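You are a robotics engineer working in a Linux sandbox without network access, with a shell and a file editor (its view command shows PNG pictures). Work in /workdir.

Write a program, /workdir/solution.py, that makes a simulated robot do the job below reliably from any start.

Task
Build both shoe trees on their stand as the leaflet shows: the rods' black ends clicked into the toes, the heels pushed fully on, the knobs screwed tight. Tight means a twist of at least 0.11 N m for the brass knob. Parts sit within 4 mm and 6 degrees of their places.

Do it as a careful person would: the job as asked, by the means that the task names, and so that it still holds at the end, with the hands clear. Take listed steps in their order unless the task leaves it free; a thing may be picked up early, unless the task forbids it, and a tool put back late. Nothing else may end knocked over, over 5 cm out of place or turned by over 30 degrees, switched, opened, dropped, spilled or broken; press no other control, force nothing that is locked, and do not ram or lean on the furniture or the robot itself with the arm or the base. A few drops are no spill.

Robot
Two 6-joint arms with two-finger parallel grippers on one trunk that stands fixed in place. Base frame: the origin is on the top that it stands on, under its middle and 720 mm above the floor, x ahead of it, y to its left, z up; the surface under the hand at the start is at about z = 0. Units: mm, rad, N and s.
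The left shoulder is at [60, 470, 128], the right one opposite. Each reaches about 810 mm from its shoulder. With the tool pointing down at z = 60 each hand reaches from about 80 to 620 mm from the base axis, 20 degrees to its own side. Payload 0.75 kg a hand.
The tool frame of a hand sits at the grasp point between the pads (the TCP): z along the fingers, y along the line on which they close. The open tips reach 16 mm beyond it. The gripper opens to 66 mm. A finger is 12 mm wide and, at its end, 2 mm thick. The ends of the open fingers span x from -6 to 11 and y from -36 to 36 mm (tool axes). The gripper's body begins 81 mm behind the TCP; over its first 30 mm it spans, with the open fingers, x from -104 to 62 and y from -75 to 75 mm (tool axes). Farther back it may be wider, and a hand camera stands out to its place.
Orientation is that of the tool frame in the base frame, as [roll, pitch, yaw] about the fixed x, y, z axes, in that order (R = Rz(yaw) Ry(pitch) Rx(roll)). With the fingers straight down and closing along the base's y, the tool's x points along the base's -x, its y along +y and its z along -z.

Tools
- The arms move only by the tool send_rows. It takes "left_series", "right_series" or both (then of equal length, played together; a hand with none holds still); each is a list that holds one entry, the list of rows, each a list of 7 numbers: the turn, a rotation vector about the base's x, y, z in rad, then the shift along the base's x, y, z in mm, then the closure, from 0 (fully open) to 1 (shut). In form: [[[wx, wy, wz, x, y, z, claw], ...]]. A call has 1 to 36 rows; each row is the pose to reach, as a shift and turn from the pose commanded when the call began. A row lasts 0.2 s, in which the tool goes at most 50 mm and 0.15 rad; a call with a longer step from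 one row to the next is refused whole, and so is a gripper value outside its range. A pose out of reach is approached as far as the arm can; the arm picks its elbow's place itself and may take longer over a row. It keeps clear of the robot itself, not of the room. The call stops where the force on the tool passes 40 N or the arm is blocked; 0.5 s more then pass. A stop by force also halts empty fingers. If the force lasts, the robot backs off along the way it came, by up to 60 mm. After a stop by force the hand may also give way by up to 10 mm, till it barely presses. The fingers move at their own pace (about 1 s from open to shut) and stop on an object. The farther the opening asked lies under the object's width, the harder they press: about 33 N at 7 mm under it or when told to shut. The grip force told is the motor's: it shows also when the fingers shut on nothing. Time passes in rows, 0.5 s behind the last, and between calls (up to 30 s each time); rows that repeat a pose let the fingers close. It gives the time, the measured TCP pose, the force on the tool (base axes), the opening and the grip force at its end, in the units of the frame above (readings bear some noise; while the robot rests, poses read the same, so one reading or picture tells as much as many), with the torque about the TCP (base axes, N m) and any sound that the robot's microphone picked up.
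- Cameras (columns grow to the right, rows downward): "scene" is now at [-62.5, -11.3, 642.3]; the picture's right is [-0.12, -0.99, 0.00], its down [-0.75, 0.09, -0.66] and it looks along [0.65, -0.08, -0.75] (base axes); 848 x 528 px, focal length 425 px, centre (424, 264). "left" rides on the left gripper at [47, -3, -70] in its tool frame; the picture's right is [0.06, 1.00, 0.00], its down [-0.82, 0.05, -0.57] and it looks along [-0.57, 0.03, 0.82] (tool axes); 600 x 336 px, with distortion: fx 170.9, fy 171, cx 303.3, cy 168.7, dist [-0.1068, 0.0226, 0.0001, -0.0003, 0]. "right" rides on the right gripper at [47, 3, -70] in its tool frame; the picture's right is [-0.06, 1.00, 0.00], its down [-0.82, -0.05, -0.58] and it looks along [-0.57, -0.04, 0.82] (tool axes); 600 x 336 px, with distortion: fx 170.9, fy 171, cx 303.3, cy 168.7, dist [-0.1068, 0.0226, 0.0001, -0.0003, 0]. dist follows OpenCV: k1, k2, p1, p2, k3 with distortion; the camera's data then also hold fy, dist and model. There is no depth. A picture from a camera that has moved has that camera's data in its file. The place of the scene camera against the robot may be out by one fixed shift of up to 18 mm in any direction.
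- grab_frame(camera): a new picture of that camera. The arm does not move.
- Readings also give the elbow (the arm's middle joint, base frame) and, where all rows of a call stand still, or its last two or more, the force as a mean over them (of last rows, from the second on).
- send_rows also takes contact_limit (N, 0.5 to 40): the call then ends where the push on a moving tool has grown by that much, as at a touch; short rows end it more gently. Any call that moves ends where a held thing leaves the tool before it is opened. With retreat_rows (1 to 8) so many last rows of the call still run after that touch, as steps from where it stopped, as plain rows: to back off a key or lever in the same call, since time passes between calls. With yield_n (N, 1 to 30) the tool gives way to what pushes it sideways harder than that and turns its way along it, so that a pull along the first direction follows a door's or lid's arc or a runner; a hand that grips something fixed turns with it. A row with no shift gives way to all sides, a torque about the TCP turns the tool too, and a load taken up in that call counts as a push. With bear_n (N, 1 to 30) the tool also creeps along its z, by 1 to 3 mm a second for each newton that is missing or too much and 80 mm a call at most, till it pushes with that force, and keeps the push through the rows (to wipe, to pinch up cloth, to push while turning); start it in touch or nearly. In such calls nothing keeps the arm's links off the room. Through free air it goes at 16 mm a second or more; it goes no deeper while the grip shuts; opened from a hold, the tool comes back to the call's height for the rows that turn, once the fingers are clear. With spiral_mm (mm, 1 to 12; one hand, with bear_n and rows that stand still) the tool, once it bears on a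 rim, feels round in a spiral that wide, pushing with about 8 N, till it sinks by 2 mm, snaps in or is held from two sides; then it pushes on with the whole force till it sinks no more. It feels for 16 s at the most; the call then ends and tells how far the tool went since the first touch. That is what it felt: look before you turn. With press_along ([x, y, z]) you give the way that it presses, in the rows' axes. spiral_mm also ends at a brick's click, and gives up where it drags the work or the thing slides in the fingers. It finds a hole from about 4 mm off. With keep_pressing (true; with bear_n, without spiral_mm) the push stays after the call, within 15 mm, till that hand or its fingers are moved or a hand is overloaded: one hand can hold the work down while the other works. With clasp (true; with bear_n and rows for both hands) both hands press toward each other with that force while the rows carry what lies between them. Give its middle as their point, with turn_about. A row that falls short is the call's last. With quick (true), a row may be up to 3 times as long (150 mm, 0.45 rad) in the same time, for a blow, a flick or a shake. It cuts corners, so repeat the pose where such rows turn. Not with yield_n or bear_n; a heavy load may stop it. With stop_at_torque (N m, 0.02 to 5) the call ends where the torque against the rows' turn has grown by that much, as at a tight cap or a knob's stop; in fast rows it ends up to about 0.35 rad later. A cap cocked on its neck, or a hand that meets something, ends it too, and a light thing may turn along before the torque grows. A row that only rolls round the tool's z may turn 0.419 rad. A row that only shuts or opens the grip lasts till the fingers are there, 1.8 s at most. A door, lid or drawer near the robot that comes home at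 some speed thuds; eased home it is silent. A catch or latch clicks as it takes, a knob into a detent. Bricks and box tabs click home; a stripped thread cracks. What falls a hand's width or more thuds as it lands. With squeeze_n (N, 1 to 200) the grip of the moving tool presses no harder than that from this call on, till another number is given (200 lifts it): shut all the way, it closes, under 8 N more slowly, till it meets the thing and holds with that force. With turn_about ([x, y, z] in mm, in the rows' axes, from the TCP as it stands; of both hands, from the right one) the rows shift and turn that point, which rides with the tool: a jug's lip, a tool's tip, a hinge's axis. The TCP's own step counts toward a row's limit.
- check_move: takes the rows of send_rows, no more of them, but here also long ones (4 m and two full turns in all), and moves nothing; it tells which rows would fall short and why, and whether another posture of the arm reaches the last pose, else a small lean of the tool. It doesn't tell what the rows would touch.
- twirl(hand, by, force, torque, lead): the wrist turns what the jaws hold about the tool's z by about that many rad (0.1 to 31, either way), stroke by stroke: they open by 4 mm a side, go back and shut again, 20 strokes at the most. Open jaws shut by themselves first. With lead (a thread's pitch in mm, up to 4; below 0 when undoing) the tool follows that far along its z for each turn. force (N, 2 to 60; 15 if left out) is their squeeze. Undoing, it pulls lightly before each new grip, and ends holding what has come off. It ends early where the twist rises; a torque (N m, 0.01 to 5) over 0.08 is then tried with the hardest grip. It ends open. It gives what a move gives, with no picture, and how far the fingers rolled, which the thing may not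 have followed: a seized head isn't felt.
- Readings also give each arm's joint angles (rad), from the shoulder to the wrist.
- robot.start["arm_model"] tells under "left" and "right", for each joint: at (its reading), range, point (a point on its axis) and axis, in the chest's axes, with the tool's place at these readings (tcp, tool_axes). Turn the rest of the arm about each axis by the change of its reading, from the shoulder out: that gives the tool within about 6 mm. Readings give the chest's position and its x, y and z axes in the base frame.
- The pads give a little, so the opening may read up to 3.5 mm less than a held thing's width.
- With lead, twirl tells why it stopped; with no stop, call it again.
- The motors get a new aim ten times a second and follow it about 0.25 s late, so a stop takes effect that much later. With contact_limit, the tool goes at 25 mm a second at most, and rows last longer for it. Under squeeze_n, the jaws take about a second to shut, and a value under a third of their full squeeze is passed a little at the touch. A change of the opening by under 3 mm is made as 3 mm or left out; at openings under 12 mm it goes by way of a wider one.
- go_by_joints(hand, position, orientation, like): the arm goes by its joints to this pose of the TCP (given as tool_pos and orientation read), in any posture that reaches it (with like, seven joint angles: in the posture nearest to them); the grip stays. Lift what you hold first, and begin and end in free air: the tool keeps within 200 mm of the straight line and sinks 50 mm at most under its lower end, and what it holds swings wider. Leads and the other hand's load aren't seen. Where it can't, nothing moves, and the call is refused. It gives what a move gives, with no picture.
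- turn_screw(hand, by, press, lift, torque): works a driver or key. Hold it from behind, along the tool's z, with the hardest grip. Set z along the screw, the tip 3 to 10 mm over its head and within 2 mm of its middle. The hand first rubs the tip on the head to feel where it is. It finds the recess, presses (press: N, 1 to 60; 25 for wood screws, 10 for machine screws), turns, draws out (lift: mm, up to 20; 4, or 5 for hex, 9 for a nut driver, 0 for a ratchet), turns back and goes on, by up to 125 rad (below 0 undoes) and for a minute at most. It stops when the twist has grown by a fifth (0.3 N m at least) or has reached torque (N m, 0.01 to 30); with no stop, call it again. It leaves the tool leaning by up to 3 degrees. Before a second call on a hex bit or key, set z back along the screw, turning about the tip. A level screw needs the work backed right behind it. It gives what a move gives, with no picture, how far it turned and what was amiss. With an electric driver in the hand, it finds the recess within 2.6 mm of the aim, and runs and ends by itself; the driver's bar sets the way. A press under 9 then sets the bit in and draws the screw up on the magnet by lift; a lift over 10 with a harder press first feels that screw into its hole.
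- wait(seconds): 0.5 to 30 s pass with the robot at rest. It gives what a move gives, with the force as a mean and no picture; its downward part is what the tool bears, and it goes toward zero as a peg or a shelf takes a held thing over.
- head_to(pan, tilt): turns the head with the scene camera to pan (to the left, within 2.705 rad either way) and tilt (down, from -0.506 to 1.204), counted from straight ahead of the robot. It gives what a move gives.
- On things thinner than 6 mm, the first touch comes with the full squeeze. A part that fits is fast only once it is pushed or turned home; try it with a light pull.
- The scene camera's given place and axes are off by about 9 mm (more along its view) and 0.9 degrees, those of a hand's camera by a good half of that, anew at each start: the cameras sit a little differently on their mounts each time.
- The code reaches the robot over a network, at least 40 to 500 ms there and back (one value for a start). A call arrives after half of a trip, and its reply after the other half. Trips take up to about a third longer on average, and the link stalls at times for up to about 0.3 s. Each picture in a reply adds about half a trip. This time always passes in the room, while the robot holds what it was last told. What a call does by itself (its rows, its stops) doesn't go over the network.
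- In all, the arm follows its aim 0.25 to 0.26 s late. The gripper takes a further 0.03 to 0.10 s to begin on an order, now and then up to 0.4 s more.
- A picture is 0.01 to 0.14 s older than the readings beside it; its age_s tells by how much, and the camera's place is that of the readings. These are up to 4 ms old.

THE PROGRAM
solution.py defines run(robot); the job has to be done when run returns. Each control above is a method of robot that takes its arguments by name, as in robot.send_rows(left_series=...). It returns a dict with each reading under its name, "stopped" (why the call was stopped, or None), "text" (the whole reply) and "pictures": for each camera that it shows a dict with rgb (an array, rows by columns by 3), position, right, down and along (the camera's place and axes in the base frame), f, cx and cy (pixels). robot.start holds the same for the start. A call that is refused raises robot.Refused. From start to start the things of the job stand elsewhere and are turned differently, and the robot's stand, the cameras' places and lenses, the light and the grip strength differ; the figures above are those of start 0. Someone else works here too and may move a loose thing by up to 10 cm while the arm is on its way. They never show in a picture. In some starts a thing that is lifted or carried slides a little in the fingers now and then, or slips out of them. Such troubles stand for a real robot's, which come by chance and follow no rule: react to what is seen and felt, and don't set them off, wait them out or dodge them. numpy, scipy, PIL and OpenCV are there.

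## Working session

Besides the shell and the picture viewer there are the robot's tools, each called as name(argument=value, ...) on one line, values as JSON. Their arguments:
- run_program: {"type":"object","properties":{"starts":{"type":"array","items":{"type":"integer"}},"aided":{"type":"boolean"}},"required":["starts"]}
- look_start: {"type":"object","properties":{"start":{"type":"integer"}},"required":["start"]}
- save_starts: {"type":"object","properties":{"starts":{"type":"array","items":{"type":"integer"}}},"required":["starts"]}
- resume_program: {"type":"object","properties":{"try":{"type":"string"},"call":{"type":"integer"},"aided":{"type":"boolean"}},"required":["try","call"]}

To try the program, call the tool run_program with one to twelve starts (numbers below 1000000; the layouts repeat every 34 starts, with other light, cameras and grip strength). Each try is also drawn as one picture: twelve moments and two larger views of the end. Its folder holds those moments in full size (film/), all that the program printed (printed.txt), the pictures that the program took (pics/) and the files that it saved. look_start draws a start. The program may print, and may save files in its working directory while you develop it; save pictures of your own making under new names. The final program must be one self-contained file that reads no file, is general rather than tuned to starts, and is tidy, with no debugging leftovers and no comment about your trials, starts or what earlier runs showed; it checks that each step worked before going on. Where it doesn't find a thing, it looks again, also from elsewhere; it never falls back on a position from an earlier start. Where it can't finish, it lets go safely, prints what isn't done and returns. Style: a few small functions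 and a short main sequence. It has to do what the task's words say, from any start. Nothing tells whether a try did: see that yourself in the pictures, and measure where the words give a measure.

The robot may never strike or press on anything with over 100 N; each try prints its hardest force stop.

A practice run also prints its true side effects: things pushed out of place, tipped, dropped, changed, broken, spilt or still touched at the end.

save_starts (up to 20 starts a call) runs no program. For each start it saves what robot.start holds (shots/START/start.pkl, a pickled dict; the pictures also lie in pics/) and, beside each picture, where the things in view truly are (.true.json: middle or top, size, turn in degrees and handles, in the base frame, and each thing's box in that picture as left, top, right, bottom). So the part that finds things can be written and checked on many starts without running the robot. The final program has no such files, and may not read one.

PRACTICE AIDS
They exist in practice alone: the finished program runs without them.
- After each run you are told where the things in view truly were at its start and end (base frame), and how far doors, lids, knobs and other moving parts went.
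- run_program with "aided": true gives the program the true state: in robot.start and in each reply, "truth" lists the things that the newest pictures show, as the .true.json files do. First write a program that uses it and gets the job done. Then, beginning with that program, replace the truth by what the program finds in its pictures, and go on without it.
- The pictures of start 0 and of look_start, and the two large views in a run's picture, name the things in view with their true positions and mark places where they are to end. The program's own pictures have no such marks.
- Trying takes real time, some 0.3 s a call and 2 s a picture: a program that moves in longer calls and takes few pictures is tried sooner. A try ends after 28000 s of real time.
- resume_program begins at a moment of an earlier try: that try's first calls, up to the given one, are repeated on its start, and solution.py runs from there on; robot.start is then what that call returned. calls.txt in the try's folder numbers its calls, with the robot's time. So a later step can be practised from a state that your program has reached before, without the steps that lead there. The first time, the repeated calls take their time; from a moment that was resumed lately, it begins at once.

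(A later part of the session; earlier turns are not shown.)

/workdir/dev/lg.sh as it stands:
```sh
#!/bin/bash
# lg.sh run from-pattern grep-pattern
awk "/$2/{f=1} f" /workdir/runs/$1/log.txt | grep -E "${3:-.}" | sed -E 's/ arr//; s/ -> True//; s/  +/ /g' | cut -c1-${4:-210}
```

run_program(starts=[62,66,40,38,41,42,43,44,46,52,53,57], aided=true)

```text
start 62: the program ran to its end; ended at 1764 s after 776 calls; force stops 2, the hardest at 40 N; side effects: none; picture: runs/024_start62/film.png
truly, at the start (base frame, mm): cedar toe piece middle [288.0, 282.0, 35.0], turned -5.0 degrees; cedar heel piece middle [290.0, -368.0, 35.0], turned 164.0 degrees; cedar toe piece middle [402.0, 282.0, 35.0], turned 5.0 degrees; cedar heel piece middle [176.0, -227.0, 31.0], turned 92.0 degrees; steel rod middle [271.0, -217.0, 23.0], turned 0.0 degrees; steel rod middle [321.0, -217.0, 23.0], turned 0.0 degrees; brass knob middle [241.0, 481.0, 11.0], turned 13.0 degrees; steel rod middle [371.0, -217.0, 23.0], turned 0.0 degrees; steel rod middle [421.0, -217.0, 23.0], turned 0.0 degrees; brass knob middle [211.0, 327.0, 20.0], turned 65.0 degrees; shoe tree stand middle [345.0, 25.0, 29.0], turned -90.0 degrees; grey work board middle [345.0, 25.0, 12.0], turned -90.0 degrees; yellow football shirt middle [627.0, 35.0, 35.0], its own corners (two of the hem, then the upper outer ends) [[546.0, 39.0, 2.0], [622.0, 58.0, 1.0], [643.0, -63.0, 1.0], [566.0, 108.0, 3.0]], the middle of its top edge [719.0, -18.0, 2.0], 17% lying open; leaflet middle [616.0, 380.0, 133.0], turned -90.0 degrees
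truly, at the end (base frame, mm): cedar toe piece middle [291.0, 96.0, 52.0], turned 2.0 degrees; cedar heel piece middle [295.0, -58.0, 58.0], turned -88.0 degrees; cedar toe piece middle [504.0, 78.0, 36.0], turned -35.0 degrees; cedar heel piece middle [415.0, -49.0, 59.0], turned -125.0 degrees; steel rod middle [278.0, 1.0, 46.0], turned 2.0 degrees; steel rod middle [308.0, 2.0, 46.0], turned 2.0 degrees; brass knob middle [241.0, 481.0, 11.0], turned 13.0 degrees; steel rod middle [437.0, 10.0, 41.0], turned -33.0 degrees; steel rod middle [462.0, -8.0, 41.0], turned -34.0 degrees; brass knob middle [415.0, -47.0, 90.0], turned 109.0 degrees; shoe tree stand middle [341.0, 24.0, 29.0], turned -90.0 degrees; grey work board middle [342.0, 24.0, 12.0], turned -90.0 degrees; leaflet middle [619.0, -360.0, 133.0], turned -90.0 degrees; leaflet middle [616.0, 380.0, 133.0], turned -90.0 degrees
Gave up: the heel is not seen on the stand. Not done: tightening the far knob, starting the near knob, tightening the near knob, checking the far tree, checking the near tree

start 66: the program ran to its end; ended at 2888 s after 1163 calls; force stops 2, the hardest at 40 N; side effects: none; picture: runs/024_start66/film.png
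truly, at the start (base frame, mm): cedar toe piece middle [288.0, 232.0, 35.0], turned -5.0 degrees; cedar heel piece middle [213.0, -409.0, 35.0], turned -164.0 degrees; cedar toe piece middle [402.0, 232.0, 35.0], turned 5.0 degrees; cedar heel piece middle [335.0, -397.0, 35.0], turned 55.0 degrees; steel rod middle [271.0, -267.0, 23.0], turned 0.0 degrees; steel rod middle [321.0, -267.0, 23.0], turned 0.0 degrees; brass knob middle [142.0, 267.0, 11.0], turned 75.0 degrees; steel rod middle [371.0, -267.0, 23.0], turned 0.0 degrees; steel rod middle [421.0, -267.0, 23.0], turned 0.0 degrees; brass knob middle [230.0, 343.0, 20.0], turned -98.0 degrees; shoe tree stand middle [345.0, -25.0, 29.0], turned -90.0 degrees; grey work board middle [345.0, -25.0, 12.0], turned -90.0 degrees; leaflet middle [607.0, 319.0, 133.0], turned -90.0 degrees; yellow football shirt middle [627.0, -15.0, 35.0], its own corners (two of the hem, then the upper outer ends) [[546.0, -11.0, 2.0], [622.0, 8.0, 1.0], [643.0, -113.0, 1.0], [566.0, 58.0, 3.0]], the middle of its top edge [719.0, -68.0, 2.0], 17% lying open; leaflet middle [619.0, -410.0, 133.0], turned -90.0 degrees
truly, at the end (base frame, mm): cedar toe piece middle [298.0, 54.0, 57.0], turned -1.0 degrees; cedar heel piece middle [295.0, -101.0, 59.0], turned -91.0 degrees; cedar toe piece middle [395.0, 55.0, 52.0], turned 0.0 degrees; cedar heel piece middle [395.0, -101.0, 58.0], turned -90.0 degrees; steel rod middle [282.0, -40.0, 47.0], turned -2.0 degrees; steel rod middle [312.0, -41.0, 50.0], turned -2.0 degrees; brass knob middle [395.0, -101.0, 87.0], turned -79.0 degrees; steel rod middle [380.0, -40.0, 46.0], turned 0.0 degrees; steel rod middle [410.0, -40.0, 46.0], turned 0.0 degrees; brass knob middle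 [294.0, -101.0, 89.0], turned 59.0 degrees; shoe tree stand middle [344.0, -19.0, 29.0], turned -90.0 degrees; grey work board middle [344.0, -19.0, 12.0], turned -90.0 degrees; leaflet middle [607.0, 319.0, 133.0], turned -90.0 degrees; leaflet middle [619.0, -410.0, 133.0], turned -90.0 degrees
Both shoe trees are built.

start 40: the program ran to its end; ended at 2156 s after 961 calls; force stops 0; side effects: none; picture: runs/024_start40/film.png
truly, at the start (base frame, mm): cedar toe piece middle [288.0, 182.0, 35.0], turned -5.0 degrees; cedar heel piece middle [205.0, -418.0, 35.0], turned -18.0 degrees; cedar toe piece middle [402.0, 182.0, 35.0], turned 5.0 degrees; cedar heel piece middle [349.0, -424.0, 35.0], turned 137.0 degrees; steel rod middle [271.0, -317.0, 23.0], turned 0.0 degrees; steel rod middle [321.0, -317.0, 23.0], turned 0.0 degrees; brass knob middle [409.0, 337.0, 20.0], turned -131.0 degrees; steel rod middle [371.0, -317.0, 23.0], turned 0.0 degrees; steel rod middle [421.0, -317.0, 23.0], turned 0.0 degrees; brass knob middle [189.0, 213.0, 11.0], turned 138.0 degrees; leaflet middle [619.0, -460.0, 133.0], turned -90.0 degrees; shoe tree stand middle [345.0, -75.0, 29.0], turned -90.0 degrees; grey work board middle [345.0, -75.0, 12.0], turned -90.0 degrees; leaflet middle [619.0, 283.0, 133.0], turned -91.0 degrees; yellow football shirt middle [627.0, -65.0, 35.0], its own corners (two of the hem, then the upper outer ends) [[546.0, -60.0, 2.0], [622.0, -42.0, 1.0], [643.0, -163.0, 1.0], [566.0, 8.0, 3.0]], the middle of its top edge [719.0, -118.0, 2.0], 17% lying open
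truly, at the end (base frame, mm): cedar toe piece middle [293.0, -3.0, 52.0], turned 0.0 degrees; cedar heel piece middle [293.0, -157.0, 58.0], turned -90.0 degrees; cedar toe piece middle [393.0, -2.0, 52.0], turned 0.0 degrees; cedar heel piece middle [394.0, -157.0, 58.0], turned -90.0 degrees; steel rod middle [278.0, -97.0, 46.0], turned 0.0 degrees; steel rod middle [308.0, -97.0, 46.0], turned 0.0 degrees; brass knob middle [293.0, -157.0, 87.0], turned -144.0 degrees; steel rod middle [378.0, -97.0, 46.0], turned 0.0 degrees; steel rod middle [408.0, -97.0, 46.0], turned 0.0 degrees; brass knob middle [394.0, -157.0, 87.0], turned -23.0 degrees; shoe tree stand middle [342.0, -76.0, 29.0], turned -90.0 degrees; grey work board middle [343.0, -76.0, 12.0], turned -90.0 degrees; leaflet middle [619.0, 283.0, 133.0], turned -91.0 degrees; leaflet middle [619.0, -460.0, 133.0], turned -90.0 degrees
Both shoe trees are built.

start 38: the program ran to its end; ended at 3040 s after 1316 calls; force stops 0; side effects: none; picture: runs/024_start38/film.png
truly, at the start (base frame, mm): cedar toe piece middle [288.0, 232.0, 35.0], turned -5.0 degrees; cedar heel piece middle [224.0, -340.0, 35.0], turned 178.0 degrees; cedar toe piece middle [402.0, 232.0, 35.0], turned 5.0 degrees; cedar heel piece middle [361.0, -419.0, 35.0], turned 121.0 degrees; steel rod middle [271.0, -267.0, 23.0], turned 0.0 degrees; steel rod middle [321.0, -267.0, 23.0], turned 0.0 degrees; brass knob middle [256.0, 373.0, 20.0], turned -116.0 degrees; steel rod middle [371.0, -267.0, 23.0], turned 0.0 degrees; steel rod middle [421.0, -267.0, 23.0], turned 0.0 degrees; brass knob middle [424.0, 409.0, 11.0], turned 89.0 degrees; shoe tree stand middle [345.0, -25.0, 29.0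], turned -90.0 degrees; grey work board middle [345.0, -25.0, 12.0], turned -90.0 degrees; leaflet middle [618.0, 354.0, 133.0], turned -89.0 degrees; yellow football shirt middle [627.0, -15.0, 35.0], its own corners (two of the hem, then the upper outer ends) [[546.0, -11.0, 2.0], [622.0, 8.0, 1.0], [643.0, -113.0, 1.0], [566.0, 58.0, 3.0]], the middle of its top edge [719.0, -68.0, 2.0], 17% lying open
truly, at the end (base frame, mm): cedar toe piece middle [291.0, 46.0, 52.0], turned -1.0 degrees; cedar heel piece middle [390.0, -109.0, 58.0], turned -89.0 degrees; cedar toe piece middle [391.0, 46.0, 52.0], turned -1.0 degrees; cedar heel piece middle [290.0, -109.0, 58.0], turned -89.0 degrees; steel rod middle [275.0, -48.0, 46.0], turned -1.0 degrees; steel rod middle [305.0, -49.0, 46.0], turned -1.0 degrees; brass knob middle [390.0, -109.0, 87.0], turned 101.0 degrees; steel rod middle [375.0, -48.0, 46.0], turned -1.0 degrees; steel rod middle [405.0, -48.0, 46.0], turned -1.0 degrees; brass knob middle [290.0, -109.0, 87.0], turned 68.0 degrees; shoe tree stand middle [341.0, -27.0, 29.0], turned -90.0 degrees; grey work board middle [341.0, -27.0, 12.0], turned -90.0 degrees; leaflet middle [618.0, 354.0, 133.0], turned -89.0 degrees; leaflet middle [619.0, -410.0, 133.0], turned -90.0 degrees
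Both shoe trees are built.

start 41: the program ran to its end; ended at 2728 s after 1177 calls; force stops 1, the hardest at 40 N; side effects: none; picture: runs/024_start41/film.png
truly, at the start (base frame, mm): cedar toe piece middle [288.0, 232.0, 35.0], turned -5.0 degrees; cedar heel piece middle [233.0, -381.0, 35.0], turned 76.0 degrees; cedar toe piece middle [402.0, 232.0, 35.0], turned 5.0 degrees; cedar heel piece middle [413.0, -375.0, 35.0], turned 69.0 degrees; steel rod middle [271.0, -267.0, 23.0], turned 0.0 degrees; steel rod middle [321.0, -267.0, 23.0], turned 0.0 degrees; brass knob middle [461.0, 343.0, 20.0], turned -18.0 degrees; steel rod middle [371.0, -267.0, 23.0], turned 0.0 degrees; steel rod middle [421.0, -267.0, 23.0], turned 0.0 degrees; brass knob middle [239.0, 358.0, 20.0], turned -103.0 degrees; shoe tree stand middle [345.0, -25.0, 29.0], turned -90.0 degrees; grey work board middle [345.0, -25.0, 12.0], turned -90.0 degrees; leaflet middle [618.0, 351.0, 133.0], turned -89.0 degrees; yellow football shirt middle [627.0, -15.0, 35.0], its own corners (two of the hem, then the upper outer ends) [[546.0, -11.0, 2.0], [622.0, 8.0, 1.0], [643.0, -113.0, 1.0], [566.0, 58.0, 3.0]], the middle of its top edge [719.0, -68.0, 2.0], 17% lying open
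truly, at the end (base frame, mm): cedar toe piece middle [291.0, 51.0, 52.0], turned 1.0 degrees; cedar heel piece middle [293.0, -104.0, 58.0], turned -89.0 degrees; cedar toe piece middle [391.0, 51.0, 52.0], turned 1.0 degrees; cedar heel piece middle [394.0, -104.0, 58.0], turned -91.0 degrees; steel rod middle [277.0, -44.0, 46.0], turned 1.0 degrees; steel rod middle [307.0, -44.0, 46.0], turned 1.0 degrees; brass knob middle [293.0, -104.0, 87.0], turned -157.0 degrees; steel rod middle [378.0, -44.0, 46.0], turned 1.0 degrees; steel rod middle [408.0, -44.0, 46.0], turned 1.0 degrees; brass knob middle [394.0, -104.0, 87.0], turned 101.0 degrees; shoe tree stand middle [341.0, -23.0, 29.0], turned -90.0 degrees; grey work board middle [342.0, -23.0, 12.0], turned -90.0 degrees; leaflet middle [618.0, 351.0, 133.0], turned -89.0 degrees; leaflet middle [619.0, -410.0, 133.0], turned -90.0 degrees
Both shoe trees are built.

start 42: the program ran to its end; ended at 2377 s after 1025 calls; force stops 0; side effects: none; picture: runs/024_start42/film.png
truly, at the start (base frame, mm): cedar toe piece middle [288.0, 232.0, 35.0], turned -5.0 degrees; cedar heel piece middle [207.0, -300.0, 35.0], turned 92.0 degrees; cedar toe piece middle [402.0, 232.0, 35.0], turned 5.0 degrees; cedar heel piece middle [315.0, -483.0, 26.0], turned 16.0 degrees; steel rod middle [271.0, -267.0, 23.0], turned 0.0 degrees; steel rod middle [321.0, -267.0, 23.0], turned 0.0 degrees; brass knob middle [210.0, 362.0, 20.0], turned 179.0 degrees; steel rod middle [371.0, -267.0, 23.0], turned 0.0 degrees; steel rod middle [421.0, -267.0, 23.0], turned 0.0 degrees; brass knob middle [377.0, 407.0, 11.0], turned -108.0 degrees; shoe tree stand middle [345.0, -25.0, 29.0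], turned -90.0 degrees; grey work board middle [345.0, -25.0, 12.0], turned -90.0 degrees; yellow football shirt middle [627.0, -15.0, 35.0], its own corners (two of the hem, then the upper outer ends) [[546.0, -11.0, 2.0], [622.0, 8.0, 1.0], [643.0, -113.0, 1.0], [566.0, 58.0, 3.0]], the middle of its top edge [719.0, -68.0, 2.0], 17% lying open; leaflet middle [620.0, 360.0, 133.0], turned -90.0 degrees; leaflet middle [619.0, -410.0, 133.0], turned -90.0 degrees
truly, at the end (base frame, mm): cedar toe piece middle [291.0, 48.0, 52.0], turned 1.0 degrees; cedar heel piece middle [391.0, -107.0, 58.0], turned -90.0 degrees; cedar toe piece middle [391.0, 48.0, 52.0], turned 0.0 degrees; cedar heel piece middle [293.0, -107.0, 58.0], turned -90.0 degrees; steel rod middle [307.0, -47.0, 46.0], turned 1.0 degrees; steel rod middle [277.0, -47.0, 46.0], turned 1.0 degrees; brass knob middle [391.0, -107.0, 87.0], turned 30.0 degrees; steel rod middle [376.0, -46.0, 46.0], turned 0.0 degrees; steel rod middle [406.0, -47.0, 46.0], turned 0.0 degrees; brass knob middle [293.0, -107.0, 87.0], turned 112.0 degrees; shoe tree stand middle [341.0, -25.0, 29.0], turned -90.0 degrees; grey work board middle [341.0, -25.0, 12.0], turned -90.0 degrees; leaflet middle [620.0, 360.0, 133.0], turned -90.0 degrees; leaflet middle [619.0, -410.0, 133.0], turned -90.0 degrees
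Both shoe trees are built.

start 43: the program ran to its end; ended at 2387 s after 1016 calls; force stops 0; side effects: none; picture: runs/024_start43/film.png
truly, at the start (base frame, mm): cedar toe piece middle [288.0, 232.0, 35.0], turned -5.0 degrees; cedar heel piece middle [176.0, -322.0, 31.0], turned -47.0 degrees; cedar toe piece middle [402.0, 232.0, 35.0], turned 5.0 degrees; cedar heel piece middle [409.0, -442.0, 35.0], turned 57.0 degrees; steel rod middle [271.0, -267.0, 23.0], turned 0.0 degrees; steel rod middle [321.0, -267.0, 23.0], turned 0.0 degrees; brass knob middle [341.0, 321.0, 20.0], turned -143.0 degrees; steel rod middle [371.0, -267.0, 23.0], turned 0.0 degrees; steel rod middle [421.0, -267.0, 23.0], turned 0.0 degrees; brass knob middle [460.0, 356.0, 20.0], turned 23.0 degrees; shoe tree stand middle [345.0, -25.0, 29.0], turned -90.0 degrees; grey work board middle [345.0, -25.0, 12.0], turned -90.0 degrees; leaflet middle [613.0, 354.0, 133.0], turned -92.0 degrees; yellow football shirt middle [627.0, -15.0, 35.0], its own corners (two of the hem, then the upper outer ends) [[546.0, -11.0, 2.0], [622.0, 8.0, 1.0], [643.0, -113.0, 1.0], [566.0, 58.0, 3.0]], the middle of its top edge [719.0, -68.0, 2.0], 17% lying open; leaflet middle [619.0, -410.0, 133.0], turned -90.0 degrees
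truly, at the end (base frame, mm): cedar toe piece middle [294.0, 47.0, 52.0], turned 0.0 degrees; cedar heel piece middle [392.0, -107.0, 58.0], turned -90.0 degrees; cedar toe piece middle [394.0, 47.0, 52.0], turned 0.0 degrees; cedar heel piece middle [294.0, -107.0, 58.0], turned -90.0 degrees; steel rod middle [279.0, -47.0, 46.0], turned 0.0 degrees; steel rod middle [309.0, -47.0, 46.0], turned 0.0 degrees; brass knob middle [392.0, -107.0, 87.0], turned 70.0 degrees; steel rod middle [378.0, -47.0, 46.0], turned 0.0 degrees; steel rod middle [408.0, -47.0, 46.0], turned 0.0 degrees; brass knob middle [294.0, -107.0, 87.0], turned -127.0 degrees; shoe tree stand middle [343.0, -26.0, 29.0], turned -90.0 degrees; grey work board middle [344.0, -26.0, 12.0], turned -90.0 degrees; leaflet middle [613.0, 354.0, 133.0], turned -92.0 degrees; leaflet middle [619.0, -410.0, 133.0], turned -90.0 degrees
Both shoe trees are built.

start 44: the program ran to its end; ended at 2213 s after 978 calls; force stops 0; side effects: none; picture: runs/024_start44/film.png
truly, at the start (base frame, mm): cedar toe piece middle [288.0, 232.0, 35.0], turned -5.0 degrees; cedar heel piece middle [306.0, -475.0, 26.0], turned -84.0 degrees; cedar toe piece middle [402.0, 232.0, 35.0], turned 5.0 degrees; cedar heel piece middle [383.0, -441.0, 35.0], turned 110.0 degrees; steel rod middle [271.0, -267.0, 23.0], turned 0.0 degrees; steel rod middle [321.0, -267.0, 23.0], turned 0.0 degrees; brass knob middle [332.0, 349.0, 20.0], turned -64.0 degrees; steel rod middle [371.0, -267.0, 23.0], turned 0.0 degrees; steel rod middle [421.0, -267.0, 23.0], turned 0.0 degrees; brass knob middle [455.0, 371.0, 20.0], turned 99.0 degrees; shoe tree stand middle [345.0, -25.0, 29.0],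 turned -90.0 degrees; grey work board middle [345.0, -25.0, 12.0], turned -90.0 degrees; leaflet middle [612.0, 329.0, 133.0], turned -92.0 degrees; yellow football shirt middle [627.0, -15.0, 35.0], its own corners (two of the hem, then the upper outer ends) [[546.0, -11.0, 2.0], [622.0, 8.0, 1.0], [643.0, -113.0, 1.0], [566.0, 58.0, 3.0]], the middle of its top edge [719.0, -68.0, 2.0], 17% lying open; leaflet middle [619.0, -410.0, 133.0], turned -90.0 degrees
truly, at the end (base frame, mm): cedar toe piece middle [294.0, 47.0, 52.0], turned 0.0 degrees; cedar heel piece middle [294.0, -108.0, 58.0], turned -90.0 degrees; cedar toe piece middle [394.0, 47.0, 52.0], turned 0.0 degrees; cedar heel piece middle [395.0, -108.0, 58.0], turned -90.0 degrees; steel rod middle [278.0, -48.0, 46.0], turned 0.0 degrees; steel rod middle [308.0, -48.0, 46.0], turned 0.0 degrees; brass knob middle [395.0, -108.0, 87.0], turned 141.0 degrees; steel rod middle [379.0, -48.0, 46.0], turned 0.0 degrees; steel rod middle [409.0, -48.0, 46.0], turned 0.0 degrees; brass knob middle [294.0, -108.0, 87.0], turned -42.0 degrees; shoe tree stand middle [344.0, -26.0, 29.0], turned -90.0 degrees; grey work board middle [344.0, -26.0, 12.0], turned -90.0 degrees; leaflet middle [612.0, 329.0, 133.0], turned -92.0 degrees; leaflet middle [619.0, -410.0, 133.0], turned -90.0 degrees
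Both shoe trees are built.

start 46: the program ran to its end; ended at 2252 s after 1028 calls; force stops 1, the hardest at 40 N; side effects: none; picture: runs/024_start46/film.png
truly, at the start (base frame, mm): cedar toe piece middle [288.0, 232.0, 35.0], turned -5.0 degrees; cedar heel piece middle [282.0, -466.0, 31.0], turned -2.0 degrees; cedar toe piece middle [402.0, 232.0, 35.0], turned 5.0 degrees; cedar heel piece middle [174.0, -294.0, 30.0], turned -150.0 degrees; steel rod middle [271.0, -267.0, 23.0], turned 0.0 degrees; steel rod middle [321.0, -267.0, 23.0], turned 0.0 degrees; brass knob middle [356.0, 350.0, 20.0], turned -134.0 degrees; steel rod middle [371.0, -267.0, 23.0], turned 0.0 degrees; steel rod middle [421.0, -267.0, 23.0], turned 0.0 degrees; brass knob middle [218.0, 369.0, 20.0], turned -3.0 degrees; shoe tree stand middle [345.0, -25.0, 29.0], turned -90.0 degrees; grey work board middle [345.0, -25.0, 12.0], turned -90.0 degrees; leaflet middle [612.0, 345.0, 133.0], turned -89.0 degrees; yellow football shirt middle [627.0, -15.0, 35.0], its own corners (two of the hem, then the upper outer ends) [[546.0, -11.0, 2.0], [622.0, 8.0, 1.0], [643.0, -113.0, 1.0], [566.0, 58.0, 3.0]], the middle of its top edge [719.0, -68.0, 2.0], 17% lying open
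truly, at the end (base frame, mm): cedar toe piece middle [292.0, 49.0, 52.0], turned 0.0 degrees; cedar heel piece middle [291.0, -105.0, 58.0], turned -90.0 degrees; cedar toe piece middle [392.0, 50.0, 52.0], turned 0.0 degrees; cedar heel piece middle [393.0, -105.0, 58.0], turned -90.0 degrees; steel rod middle [277.0, -45.0, 46.0], turned 0.0 degrees; steel rod middle [307.0, -45.0, 46.0], turned 0.0 degrees; brass knob middle [291.0, -105.0, 87.0], turned 149.0 degrees; steel rod middle [377.0, -45.0, 46.0], turned 0.0 degrees; steel rod middle [407.0, -45.0, 46.0], turned 0.0 degrees; brass knob middle [393.0, -105.0, 87.0], turned 59.0 degrees; shoe tree stand middle [341.0, -24.0, 29.0], turned -90.0 degrees; grey work board middle [342.0, -24.0, 12.0], turned -90.0 degrees; leaflet middle [612.0, 345.0, 133.0], turned -89.0 degrees; leaflet middle [619.0, -410.0, 133.0], turned -90.0 degrees
Both shoe trees are built.

start 52: the program ran to its end; ended at 2284 s after 988 calls; force stops 0; side effects: none; picture: runs/024_start52/film.png
truly, at the start (base frame, mm): cedar toe piece middle [288.0, 282.0, 35.0], turned -5.0 degrees; cedar heel piece middle [211.0, -413.0, 32.0], turned 80.0 degrees; cedar toe piece middle [402.0, 282.0, 35.0], turned 5.0 degrees; cedar heel piece middle [397.0, -334.0, 35.0], turned -179.0 degrees; steel rod middle [271.0, -217.0, 23.0], turned 0.0 degrees; steel rod middle [321.0, -217.0, 23.0], turned 0.0 degrees; brass knob middle [482.0, 281.0, 20.0], turned -92.0 degrees; steel rod middle [371.0, -217.0, 23.0], turned 0.0 degrees; steel rod middle [421.0, -217.0, 23.0], turned 0.0 degrees; brass knob middle [251.0, 460.0, 11.0], turned -163.0 degrees; shoe tree stand middle [345.0, 25.0, 29.0],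 turned -90.0 degrees; grey work board middle [345.0, 25.0, 12.0], turned -90.0 degrees; leaflet middle [610.0, 405.0, 133.0], turned -89.0 degrees; yellow football shirt middle [627.0, 35.0, 35.0], its own corners (two of the hem, then the upper outer ends) [[546.0, 39.0, 2.0], [622.0, 58.0, 1.0], [643.0, -63.0, 1.0], [566.0, 108.0, 3.0]], the middle of its top edge [719.0, -18.0, 2.0], 17% lying open; leaflet middle [619.0, -360.0, 133.0], turned -90.0 degrees
truly, at the end (base frame, mm): cedar toe piece middle [293.0, 95.0, 52.0], turned 0.0 degrees; cedar heel piece middle [292.0, -60.0, 58.0], turned -89.0 degrees; cedar toe piece middle [393.0, 95.0, 52.0], turned 0.0 degrees; cedar heel piece middle [394.0, -59.0, 58.0], turned -90.0 degrees; steel rod middle [277.0, 1.0, 46.0], turned 0.0 degrees; steel rod middle [307.0, 0.0, 46.0], turned 0.0 degrees; brass knob middle [394.0, -59.0, 87.0], turned -94.0 degrees; steel rod middle [378.0, 1.0, 46.0], turned 0.0 degrees; steel rod middle [408.0, 1.0, 46.0], turned 0.0 degrees; brass knob middle [292.0, -60.0, 87.0], turned 56.0 degrees; shoe tree stand middle [343.0, 22.0, 29.0], turned -90.0 degrees; grey work board middle [343.0, 22.0, 12.0], turned -90.0 degrees; leaflet middle [619.0, -360.0, 133.0], turned -90.0 degrees; leaflet middle [610.0, 405.0, 133.0], turned -89.0 degrees
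Both shoe trees are built.

start 53: the program ran to its end; ended at 2439 s after 1017 calls; force stops 0; side effects: none; picture: runs/024_start53/film.png
truly, at the start (base frame, mm): cedar toe piece middle [288.0, 282.0, 35.0], turned -5.0 degrees; cedar heel piece middle [341.0, -442.0, 26.0], turned -153.0 degrees; cedar toe piece middle [402.0, 282.0, 35.0], turned 5.0 degrees; cedar heel piece middle [405.0, -346.0, 35.0], turned -90.0 degrees; steel rod middle [271.0, -217.0, 23.0], turned 0.0 degrees; steel rod middle [321.0, -217.0, 23.0], turned 0.0 degrees; brass knob middle [357.0, 397.0, 20.0], turned 162.0 degrees; steel rod middle [371.0, -217.0, 23.0], turned 0.0 degrees; steel rod middle [421.0, -217.0, 23.0], turned 0.0 degrees; brass knob middle [469.0, 380.0, 20.0], turned 127.0 degrees; shoe tree stand middle [345.0, 25.0, 29.0], turned -90.0 degrees; grey work board middle [345.0, 25.0, 12.0], turned -90.0 degrees; yellow football shirt middle [627.0, 35.0, 35.0], its own corners (two of the hem, then the upper outer ends) [[546.0, 39.0, 2.0], [622.0, 58.0, 1.0], [643.0, -63.0, 1.0], [566.0, 108.0, 3.0]], the middle of its top edge [719.0, -18.0, 2.0], 17% lying open; leaflet middle [608.0, 396.0, 133.0], turned -90.0 degrees
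truly, at the end (base frame, mm): cedar toe piece middle [292.0, 94.0, 52.0], turned 0.0 degrees; cedar heel piece middle [291.0, -60.0, 58.0], turned -90.0 degrees; cedar toe piece middle [392.0, 94.0, 52.0], turned 0.0 degrees; cedar heel piece middle [393.0, -60.0, 58.0], turned -90.0 degrees; steel rod middle [276.0, 0.0, 46.0], turned 0.0 degrees; steel rod middle [306.0, 0.0, 46.0], turned 0.0 degrees; brass knob middle [393.0, -60.0, 87.0], turned 14.0 degrees; steel rod middle [377.0, 0.0, 46.0], turned 0.0 degrees; steel rod middle [407.0, 0.0, 46.0], turned 0.0 degrees; brass knob middle [291.0, -60.0, 87.0], turned -8.0 degrees; shoe tree stand middle [341.0, 21.0, 29.0], turned -90.0 degrees; grey work board middle [342.0, 21.0, 12.0], turned -90.0 degrees; leaflet middle [619.0, -360.0, 133.0], turned -90.0 degrees; leaflet middle [608.0, 396.0, 133.0], turned -90.0 degrees
Both shoe trees are built.

start 57: the program ran to its end; ended at 2145 s after 981 calls; force stops 2, the hardest at 40 N; side effects: none; picture: runs/024_start57/film.png
truly, at the start (base frame, mm): cedar toe piece middle [288.0, 282.0, 35.0], turned -5.0 degrees; cedar heel piece middle [181.0, -243.0, 31.0], turned 118.0 degrees; cedar toe piece middle [402.0, 282.0, 35.0], turned 5.0 degrees; cedar heel piece middle [267.0, -423.0, 30.0], turned -71.0 degrees; steel rod middle [271.0, -217.0, 23.0], turned 0.0 degrees; steel rod middle [321.0, -217.0, 23.0], turned 0.0 degrees; brass knob middle [187.0, 337.0, 11.0], turned 156.0 degrees; steel rod middle [371.0, -217.0, 23.0], turned 0.0 degrees; steel rod middle [421.0, -217.0, 23.0], turned 0.0 degrees; brass knob middle [299.0, 457.0, 11.0], turned 69.0 degrees; shoe tree stand middle [345.0, 25.0, 29.0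], turned -90.0 degrees; grey work board middle [345.0, 25.0, 12.0], turned -90.0 degrees; yellow football shirt middle [627.0, 35.0, 35.0], its own corners (two of the hem, then the upper outer ends) [[546.0, 39.0, 2.0], [622.0, 58.0, 1.0], [643.0, -63.0, 1.0], [566.0, 108.0, 3.0]], the middle of its top edge [719.0, -18.0, 2.0], 17% lying open; leaflet middle [619.0, -360.0, 133.0], turned -90.0 degrees; leaflet middle [618.0, 409.0, 133.0], turned -89.0 degrees
truly, at the end (base frame, mm): cedar toe piece middle [292.0, 99.0, 52.0], turned 0.0 degrees; cedar heel piece middle [393.0, -56.0, 58.0], turned -91.0 degrees; cedar toe piece middle [392.0, 99.0, 52.0], turned 0.0 degrees; cedar heel piece middle [294.0, -56.0, 58.0], turned -89.0 degrees; steel rod middle [278.0, 4.0, 46.0], turned 0.0 degrees; steel rod middle [308.0, 4.0, 46.0], turned 0.0 degrees; brass knob middle [393.0, -56.0, 87.0], turned 10.0 degrees; steel rod middle [378.0, 4.0, 46.0], turned 0.0 degrees; steel rod middle [408.0, 4.0, 46.0], turned 0.0 degrees; brass knob middle [294.0, -56.0, 87.0], turned 135.0 degrees; shoe tree stand middle [342.0, 25.0, 29.0], turned -90.0 degrees; grey work board middle [342.0, 25.0, 12.0], turned -90.0 degrees; leaflet middle [619.0, -360.0, 133.0], turned -90.0 degrees; leaflet middle [618.0, 409.0, 133.0], turned -89.0 degrees
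Both shoe trees are built.
```

```bash
cd /workdir
for d in runs/024_start*; do echo "== ${d#runs/024_}"; grep -E "MISHAP|STOP" $d/log.txt | grep -v "torque grew" | sed -E 's/  +/ /g' | cut -c1-150; done
```

```text
== start38
528 1143s MISHAP the heel did not go onto the rods
685 1510s # send_rows {} STOP stopped in row 6 (left hand): the held thing left the tool; the commanded pose is now the measured one []
685 1510s MISHAP the left hand was stopped on its way
974 2212s # send_rows {} STOP stopped in row 7 (right hand): the held thing left the tool; the commanded pose is now the measured one []
974 2212s MISHAP the right hand was stopped on its way
== start40
== start41
232 523s # send_rows {} STOP heard: snap / stopped in row 5 (right hand): the force on the tool passed its limit at 40 N (the readings are from after 
1071 2535s # send_rows {'stop_at_torque': 0.16} STOP stopped in row 27 (right hand): the held thing left the tool; the commanded pose is now the measu
1087 2572s MISHAP the knob is not on its stud
== start42
107 256s # send_rows {} STOP stopped in row 7 (left hand): the held thing left the tool; the commanded pose is now the measured one []
107 256s MISHAP the left hand was stopped on its way
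== start43
== start44
== start46
350 738s # send_rows {} STOP heard: snap / stopped in row 4 (right hand): the force on the tool passed its limit at 40 N (the readings are from after 
== start52
== start53
310 724s # send_rows {} STOP stopped in row 3 (right hand): the held thing left the tool; the commanded pose is now the measured one []
311 726s MISHAP the right hand was stopped on its way
439 1038s # send_rows {} STOP stopped in row 6 (right hand): the held thing left the tool; the commanded pose is now the measured one []
440 1040s MISHAP the right hand was stopped on its way
== start57
350 745s # send_rows {} STOP stopped in row 4 (right hand): the force on the tool passed its limit at 40 N (the readings are from after the stop); the
352 748s # send_rows {} STOP heard: snap / stopped in row 5 (right hand): the force on the tool passed its limit at 40 N (the readings are from after 
== start62
231 515s # send_rows {} STOP heard: snap / stopped in row 5 (right hand): the force on the tool passed its limit at 40 N (the readings are from after 
366 801s # send_rows {} STOP heard: snap / stopped in row 5 (right hand): the force on the tool passed its limit at 40 N (the readings are from after 
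736 1677s MISHAP the knob is not on its stud
745 1699s MISHAP the heel is not seen on the stand
751 1710s MISHAP the heel is not seen on the stand
757 1723s MISHAP the heel is not seen on the stand
763 1735s MISHAP the heel is not seen on the stand
769 1746s MISHAP the heel is not seen on the stand
775 1758s MISHAP the heel is not seen on the stand
== start66
371 887s # send_rows {} STOP stopped in row 4 (right hand): the force on the tool passed its limit at 40 N (the readings are from after the stop); the
373 891s # send_rows {} STOP heard: snap / stopped in row 5 (right hand): the force on the tool passed its limit at 40 N (the readings are from after 
```

```bash
cd /workdir; dev/lg.sh 024_start62 "CHECKPOINT 6" "KNOB|PULL|stud|STROKE|TREE|TRUED|TRUTH|SEAT|MISHAP|!|STOP|CHECK" 210 | head -40
```

```text
518 1128s CHECKPOINT 6 call 518
551 1215s TRUTH knob true [-86. 273. 20.] mine-true [-0.4 0.9 0. ] yaw 66.00 tilt 0 stand [341.0, 23.0, 29.0] -90.00 <-86.4 273.9 9.0 | h-1.6 z(0.0 0.0 +)>
583 1287s TRUTH knob true [-172. -27. 11.] mine-true [-1. -0.5 0. ] yaw 72.00 tilt 0 stand [341.0, 23.0, 29.0] -90.00 <-173.0 -27.5 0.0 | h0.3 z(-0.0 0.0 +)>
601 1336s stud Fit(0.64 n16 <53.8 -81.4 32.5 | h1.1 z(-0.1 0.1 +)> [ 1. -0.4 -0. 0. 0. -0. ])
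601 1336s TRUTH heel true [ 53. -82. 58.] mine-true [0.7 0.7 0.5] yaw -89.00 tilt 0 stand [341.0, 23.0, 29.0] -90.00 <53.8 -81.4 32.5 | h1.1 z(-0.1 0.1 +)>
604 1342s KNOB [0 0] <0.2 1.0 51.2 | h-149.2 z(-0.5 -0.3 +)> [4.20 4.90 9.40] 21.60
605 1342s TRUTH knob true [ 56. -80. 95.] mine-true [-2.2 -0.4 -0.4] yaw -75.00 tilt 1 stand [341.0, 23.0, 29.0] -90.00 <53.9 -80.4 83.6 | h-148.1 z(-0.6 -0.2 +)>
607 1352s KNOB rolled <2.1 -0.9 51.2 | h-108.5 z(-0.7 -0.1 +)> [-1.80 -2.60 6.80] [-0.04 -0.16 0.12] 21.60
611 1356s PULL [ 2.6 -5.4 4.6] Fit(0.79 n41 <52.5 -81.0 31.5 | h0.8 z(-0.6 0.2 +)> [ 0.1 0. -0.8 -0.1 -0.4 -0.1]) Fit(0.42 n19 <55.7 -86.1 36.2 | h-0.8 z(-3.3 0.5 +)> [-0.3 0.5 -0.8 -0.5 -3.1 -1.7])
611 1356s TRUTH heel true [ 53. -82. 58.] mine-true [-0.8 1. 0.3] yaw -89.00 tilt 0 stand [341.0, 24.0, 29.0] -90.00 <52.2 -81.0 32.3 | h0.9 z(-0.1 0.0 +)>
617 1378s stud Fit(1.00 n19 <54.1 -81.5 32.4 | h0.8 z(-0.1 0.1 +)> [ 1.3 -0.6 -0. 0. 0. 0. ])
617 1378s TRUTH heel true [ 53. -82. 58.] mine-true [1.1 0.5 0.4] yaw -89.00 tilt 0 stand [341.0, 24.0, 29.0] -90.00 <54.1 -81.5 32.4 | h0.8 z(-0.1 0.1 +)>
620 1383s KNOB [0 0] <1.0 0.0 51.6 | h-149.2 z(-0.3 -0.2 +)> [16.90 19.60 6.10] 21.60
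621 1383s TRUTH knob true [ 57. -82. 95.] mine-true [-2. 0.6 -0. ] yaw -75.00 tilt 0 stand [341.0, 24.0, 29.0] -90.00 <55.0 -81.4 84.0 | h-148.4 z(-0.4 -0.1 +)>
623 1393s KNOB rolled <-1.2 1.5 53.1 | h-109.0 z(-0.4 -0.7 +)> [13.10 15.50 3.30] [-0.24 0.33 -0.01] 21.60
627 1397s PULL [ 1.7 -3.9 3.6] Fit(0.84 n41 <53.5 -80.3 31.4 | h1.3 z(-0.5 0.2 +)> [ 0.4 0.3 -0.9 -0. -0.2 -0. ]) Fit(0.43 n19 <55.0 -86.2 35.5 | h0.6 z(-2.7 2.9 +)> [-0.7 -0.7 -0.5 -2.7 -2.5 -0.6])
627 1397s TRUTH heel true [ 54. -82. 58.] mine-true [-1.1 1.4 0.3] yaw -89.00 tilt 0 stand [341.0, 24.0, 29.0] -90.00 <53.0 -80.6 32.3 | h1.3 z(-0.2 0.1 +)>
633 1420s stud Fit(0.88 n14 <54.8 -80.9 32.4 | h1.2 z(-0.2 0.2 +)> [ 1. -0.7 -0. 0. 0. -0. ])
633 1420s TRUTH heel true [ 54. -82. 58.] mine-true [0.7 1.1 0.4] yaw -89.00 tilt 0 stand [341.0, 24.0, 29.0] -90.00 <54.8 -80.9 32.4 | h1.2 z(-0.2 0.2 +)>
636 1425s KNOB [2 0] <1.8 -0.1 51.5 | h-149.9 z(0.0 -0.2 +)> [17.30 20.10 5.60] 21.60
637 1425s TRUTH knob true [ 59. -82. 95.] mine-true [-2.6 1.1 -0.1] yaw -75.00 tilt 1 stand [341.0, 24.0, 29.0] -90.00 <56.4 -80.9 83.9 | h-148.7 z(-0.1 -0.1 +)>
639 1435s KNOB rolled <0.3 1.4 53.5 | h-109.3 z(-0.2 -0.8 +)> [-0.50 0.00 -4.50] [0.24 -0.34 0.04] 21.60
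643 1438s PULL [ 0.7 -4.3 3.2] Fit(0.83 n40 <53.2 -80.6 31.5 | h1.0 z(-0.6 0.3 +)> [-0.1 0. -0.7 -0.1 -0.4 -0.2]) Fit(0.43 n19 <54.1 -86.2 35.1 | h0.9 z(-1.9 2.3 +)> [-0.4 -0.5 -0.5 -2.1 -1.6 -0.3])
643 1438s TRUTH heel true [ 54. -82. 58.] mine-true [-1. 1.5 0.2] yaw -89.00 tilt 0 stand [341.0, 24.0, 29.0] -90.00 <53.2 -80.6 32.2 | h1.2 z(-0.3 0.2 +)>
649 1461s stud Fit(0.78 n18 <54.9 -81.0 32.3 | h1.3 z(-0.2 0.2 +)> [ 1.2 -0.7 -0. 0. 0. 0. ])
649 1461s TRUTH heel true [ 54. -82. 58.] mine-true [0.8 1.1 0.3] yaw -89.00 tilt 0 stand [341.0, 24.0, 29.0] -90.00 <54.9 -81.0 32.3 | h1.3 z(-0.2 0.2 +)>
652 1466s KNOB [-2 0] <-2.3 0.3 50.0 | h-149.7 z(-0.1 -0.0 +)> [13.40 17.00 8.20] 21.60
653 1466s TRUTH knob true [ 55. -81. 94.] mine-true [-2.6 0.4 -0.7] yaw -75.00 tilt 1 stand [341.0, 24.0, 29.0] -90.00 <52.5 -80.6 82.3 | h-148.4 z(-0.4 0.2 +)>
655 1476s KNOB rolled <-3.2 -0.5 48.9 | h-108.9 z(-0.1 0.2 +)> [2.50 2.70 0.90] [-0.32 0.07 0.08] 21.60
659 1480s PULL [-0.2 -2.4 4.2] Fit(0.43 n20 <52.3 -82.6 32.9 | h1.0 z(-0.2 0.5 +)> [-0.1 -1.9 0.7 -0.3 0.1 0.9]) Fit(0.84 n38 <52.8 -83.5 35.8 | h0.6 z(-1.0 0.3 +)> [ 0.2 -0.4 -0.6 -0.1 -0.7 0.5])
659 1480s TRUTH heel true [ 53. -85. 62.] mine-true [-0.7 4.5 -3.9] yaw -89.00 tilt 1 stand [341.0, 24.0, 29.0] -90.00 <52.4 -80.6 32.1 | h0.1 z(-0.3 0.2 +)>
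664 1489s CHECKPOINT 5 call 664
672 1505s TREE <50.4 13.8 26.6 | h0.9 z(-0.0 -0.1 +)> <51.2 -83.8 32.3 | h1.3 z(0.0 0.1 +)> 1.17 1.15
672 1505s TRUTH heel true [ 52. -83. 58.] mine-true [-0.8 -0.8 0.3] yaw -89.00 tilt 0 stand [341.0, 24.0, 29.0] -90.00 <51.2 -83.8 32.3 | h1.3 z(0.0 0.1 +)>
685 1544s STROKE 319.65 [ 0.7 -0.6 2.8] [8.20 9.80 0.90] [-0.6, 0.23, 0.07] 19.60
696 1579s STROKE 639.73 [-1.4 -0.1 2.5] [-2.70 -2.20 -1.10] [-0.18, 0.23, 0.06] 20.20
712 1621s STROKE 959.88 [ 0.7 -0. 2.2] [-0.60 0.70 -1.40] [-0.03, 0.09, 0.02] 19.80
721 1652s STROKE 1279.64 [0.4 1.2 3. ] [9.50 11.20 4.30] [-0.3, 0.19, 0.07] 20.00
736 1677s ! the knob is not on its stud
736 1677s MISHAP the knob is not on its stud
```

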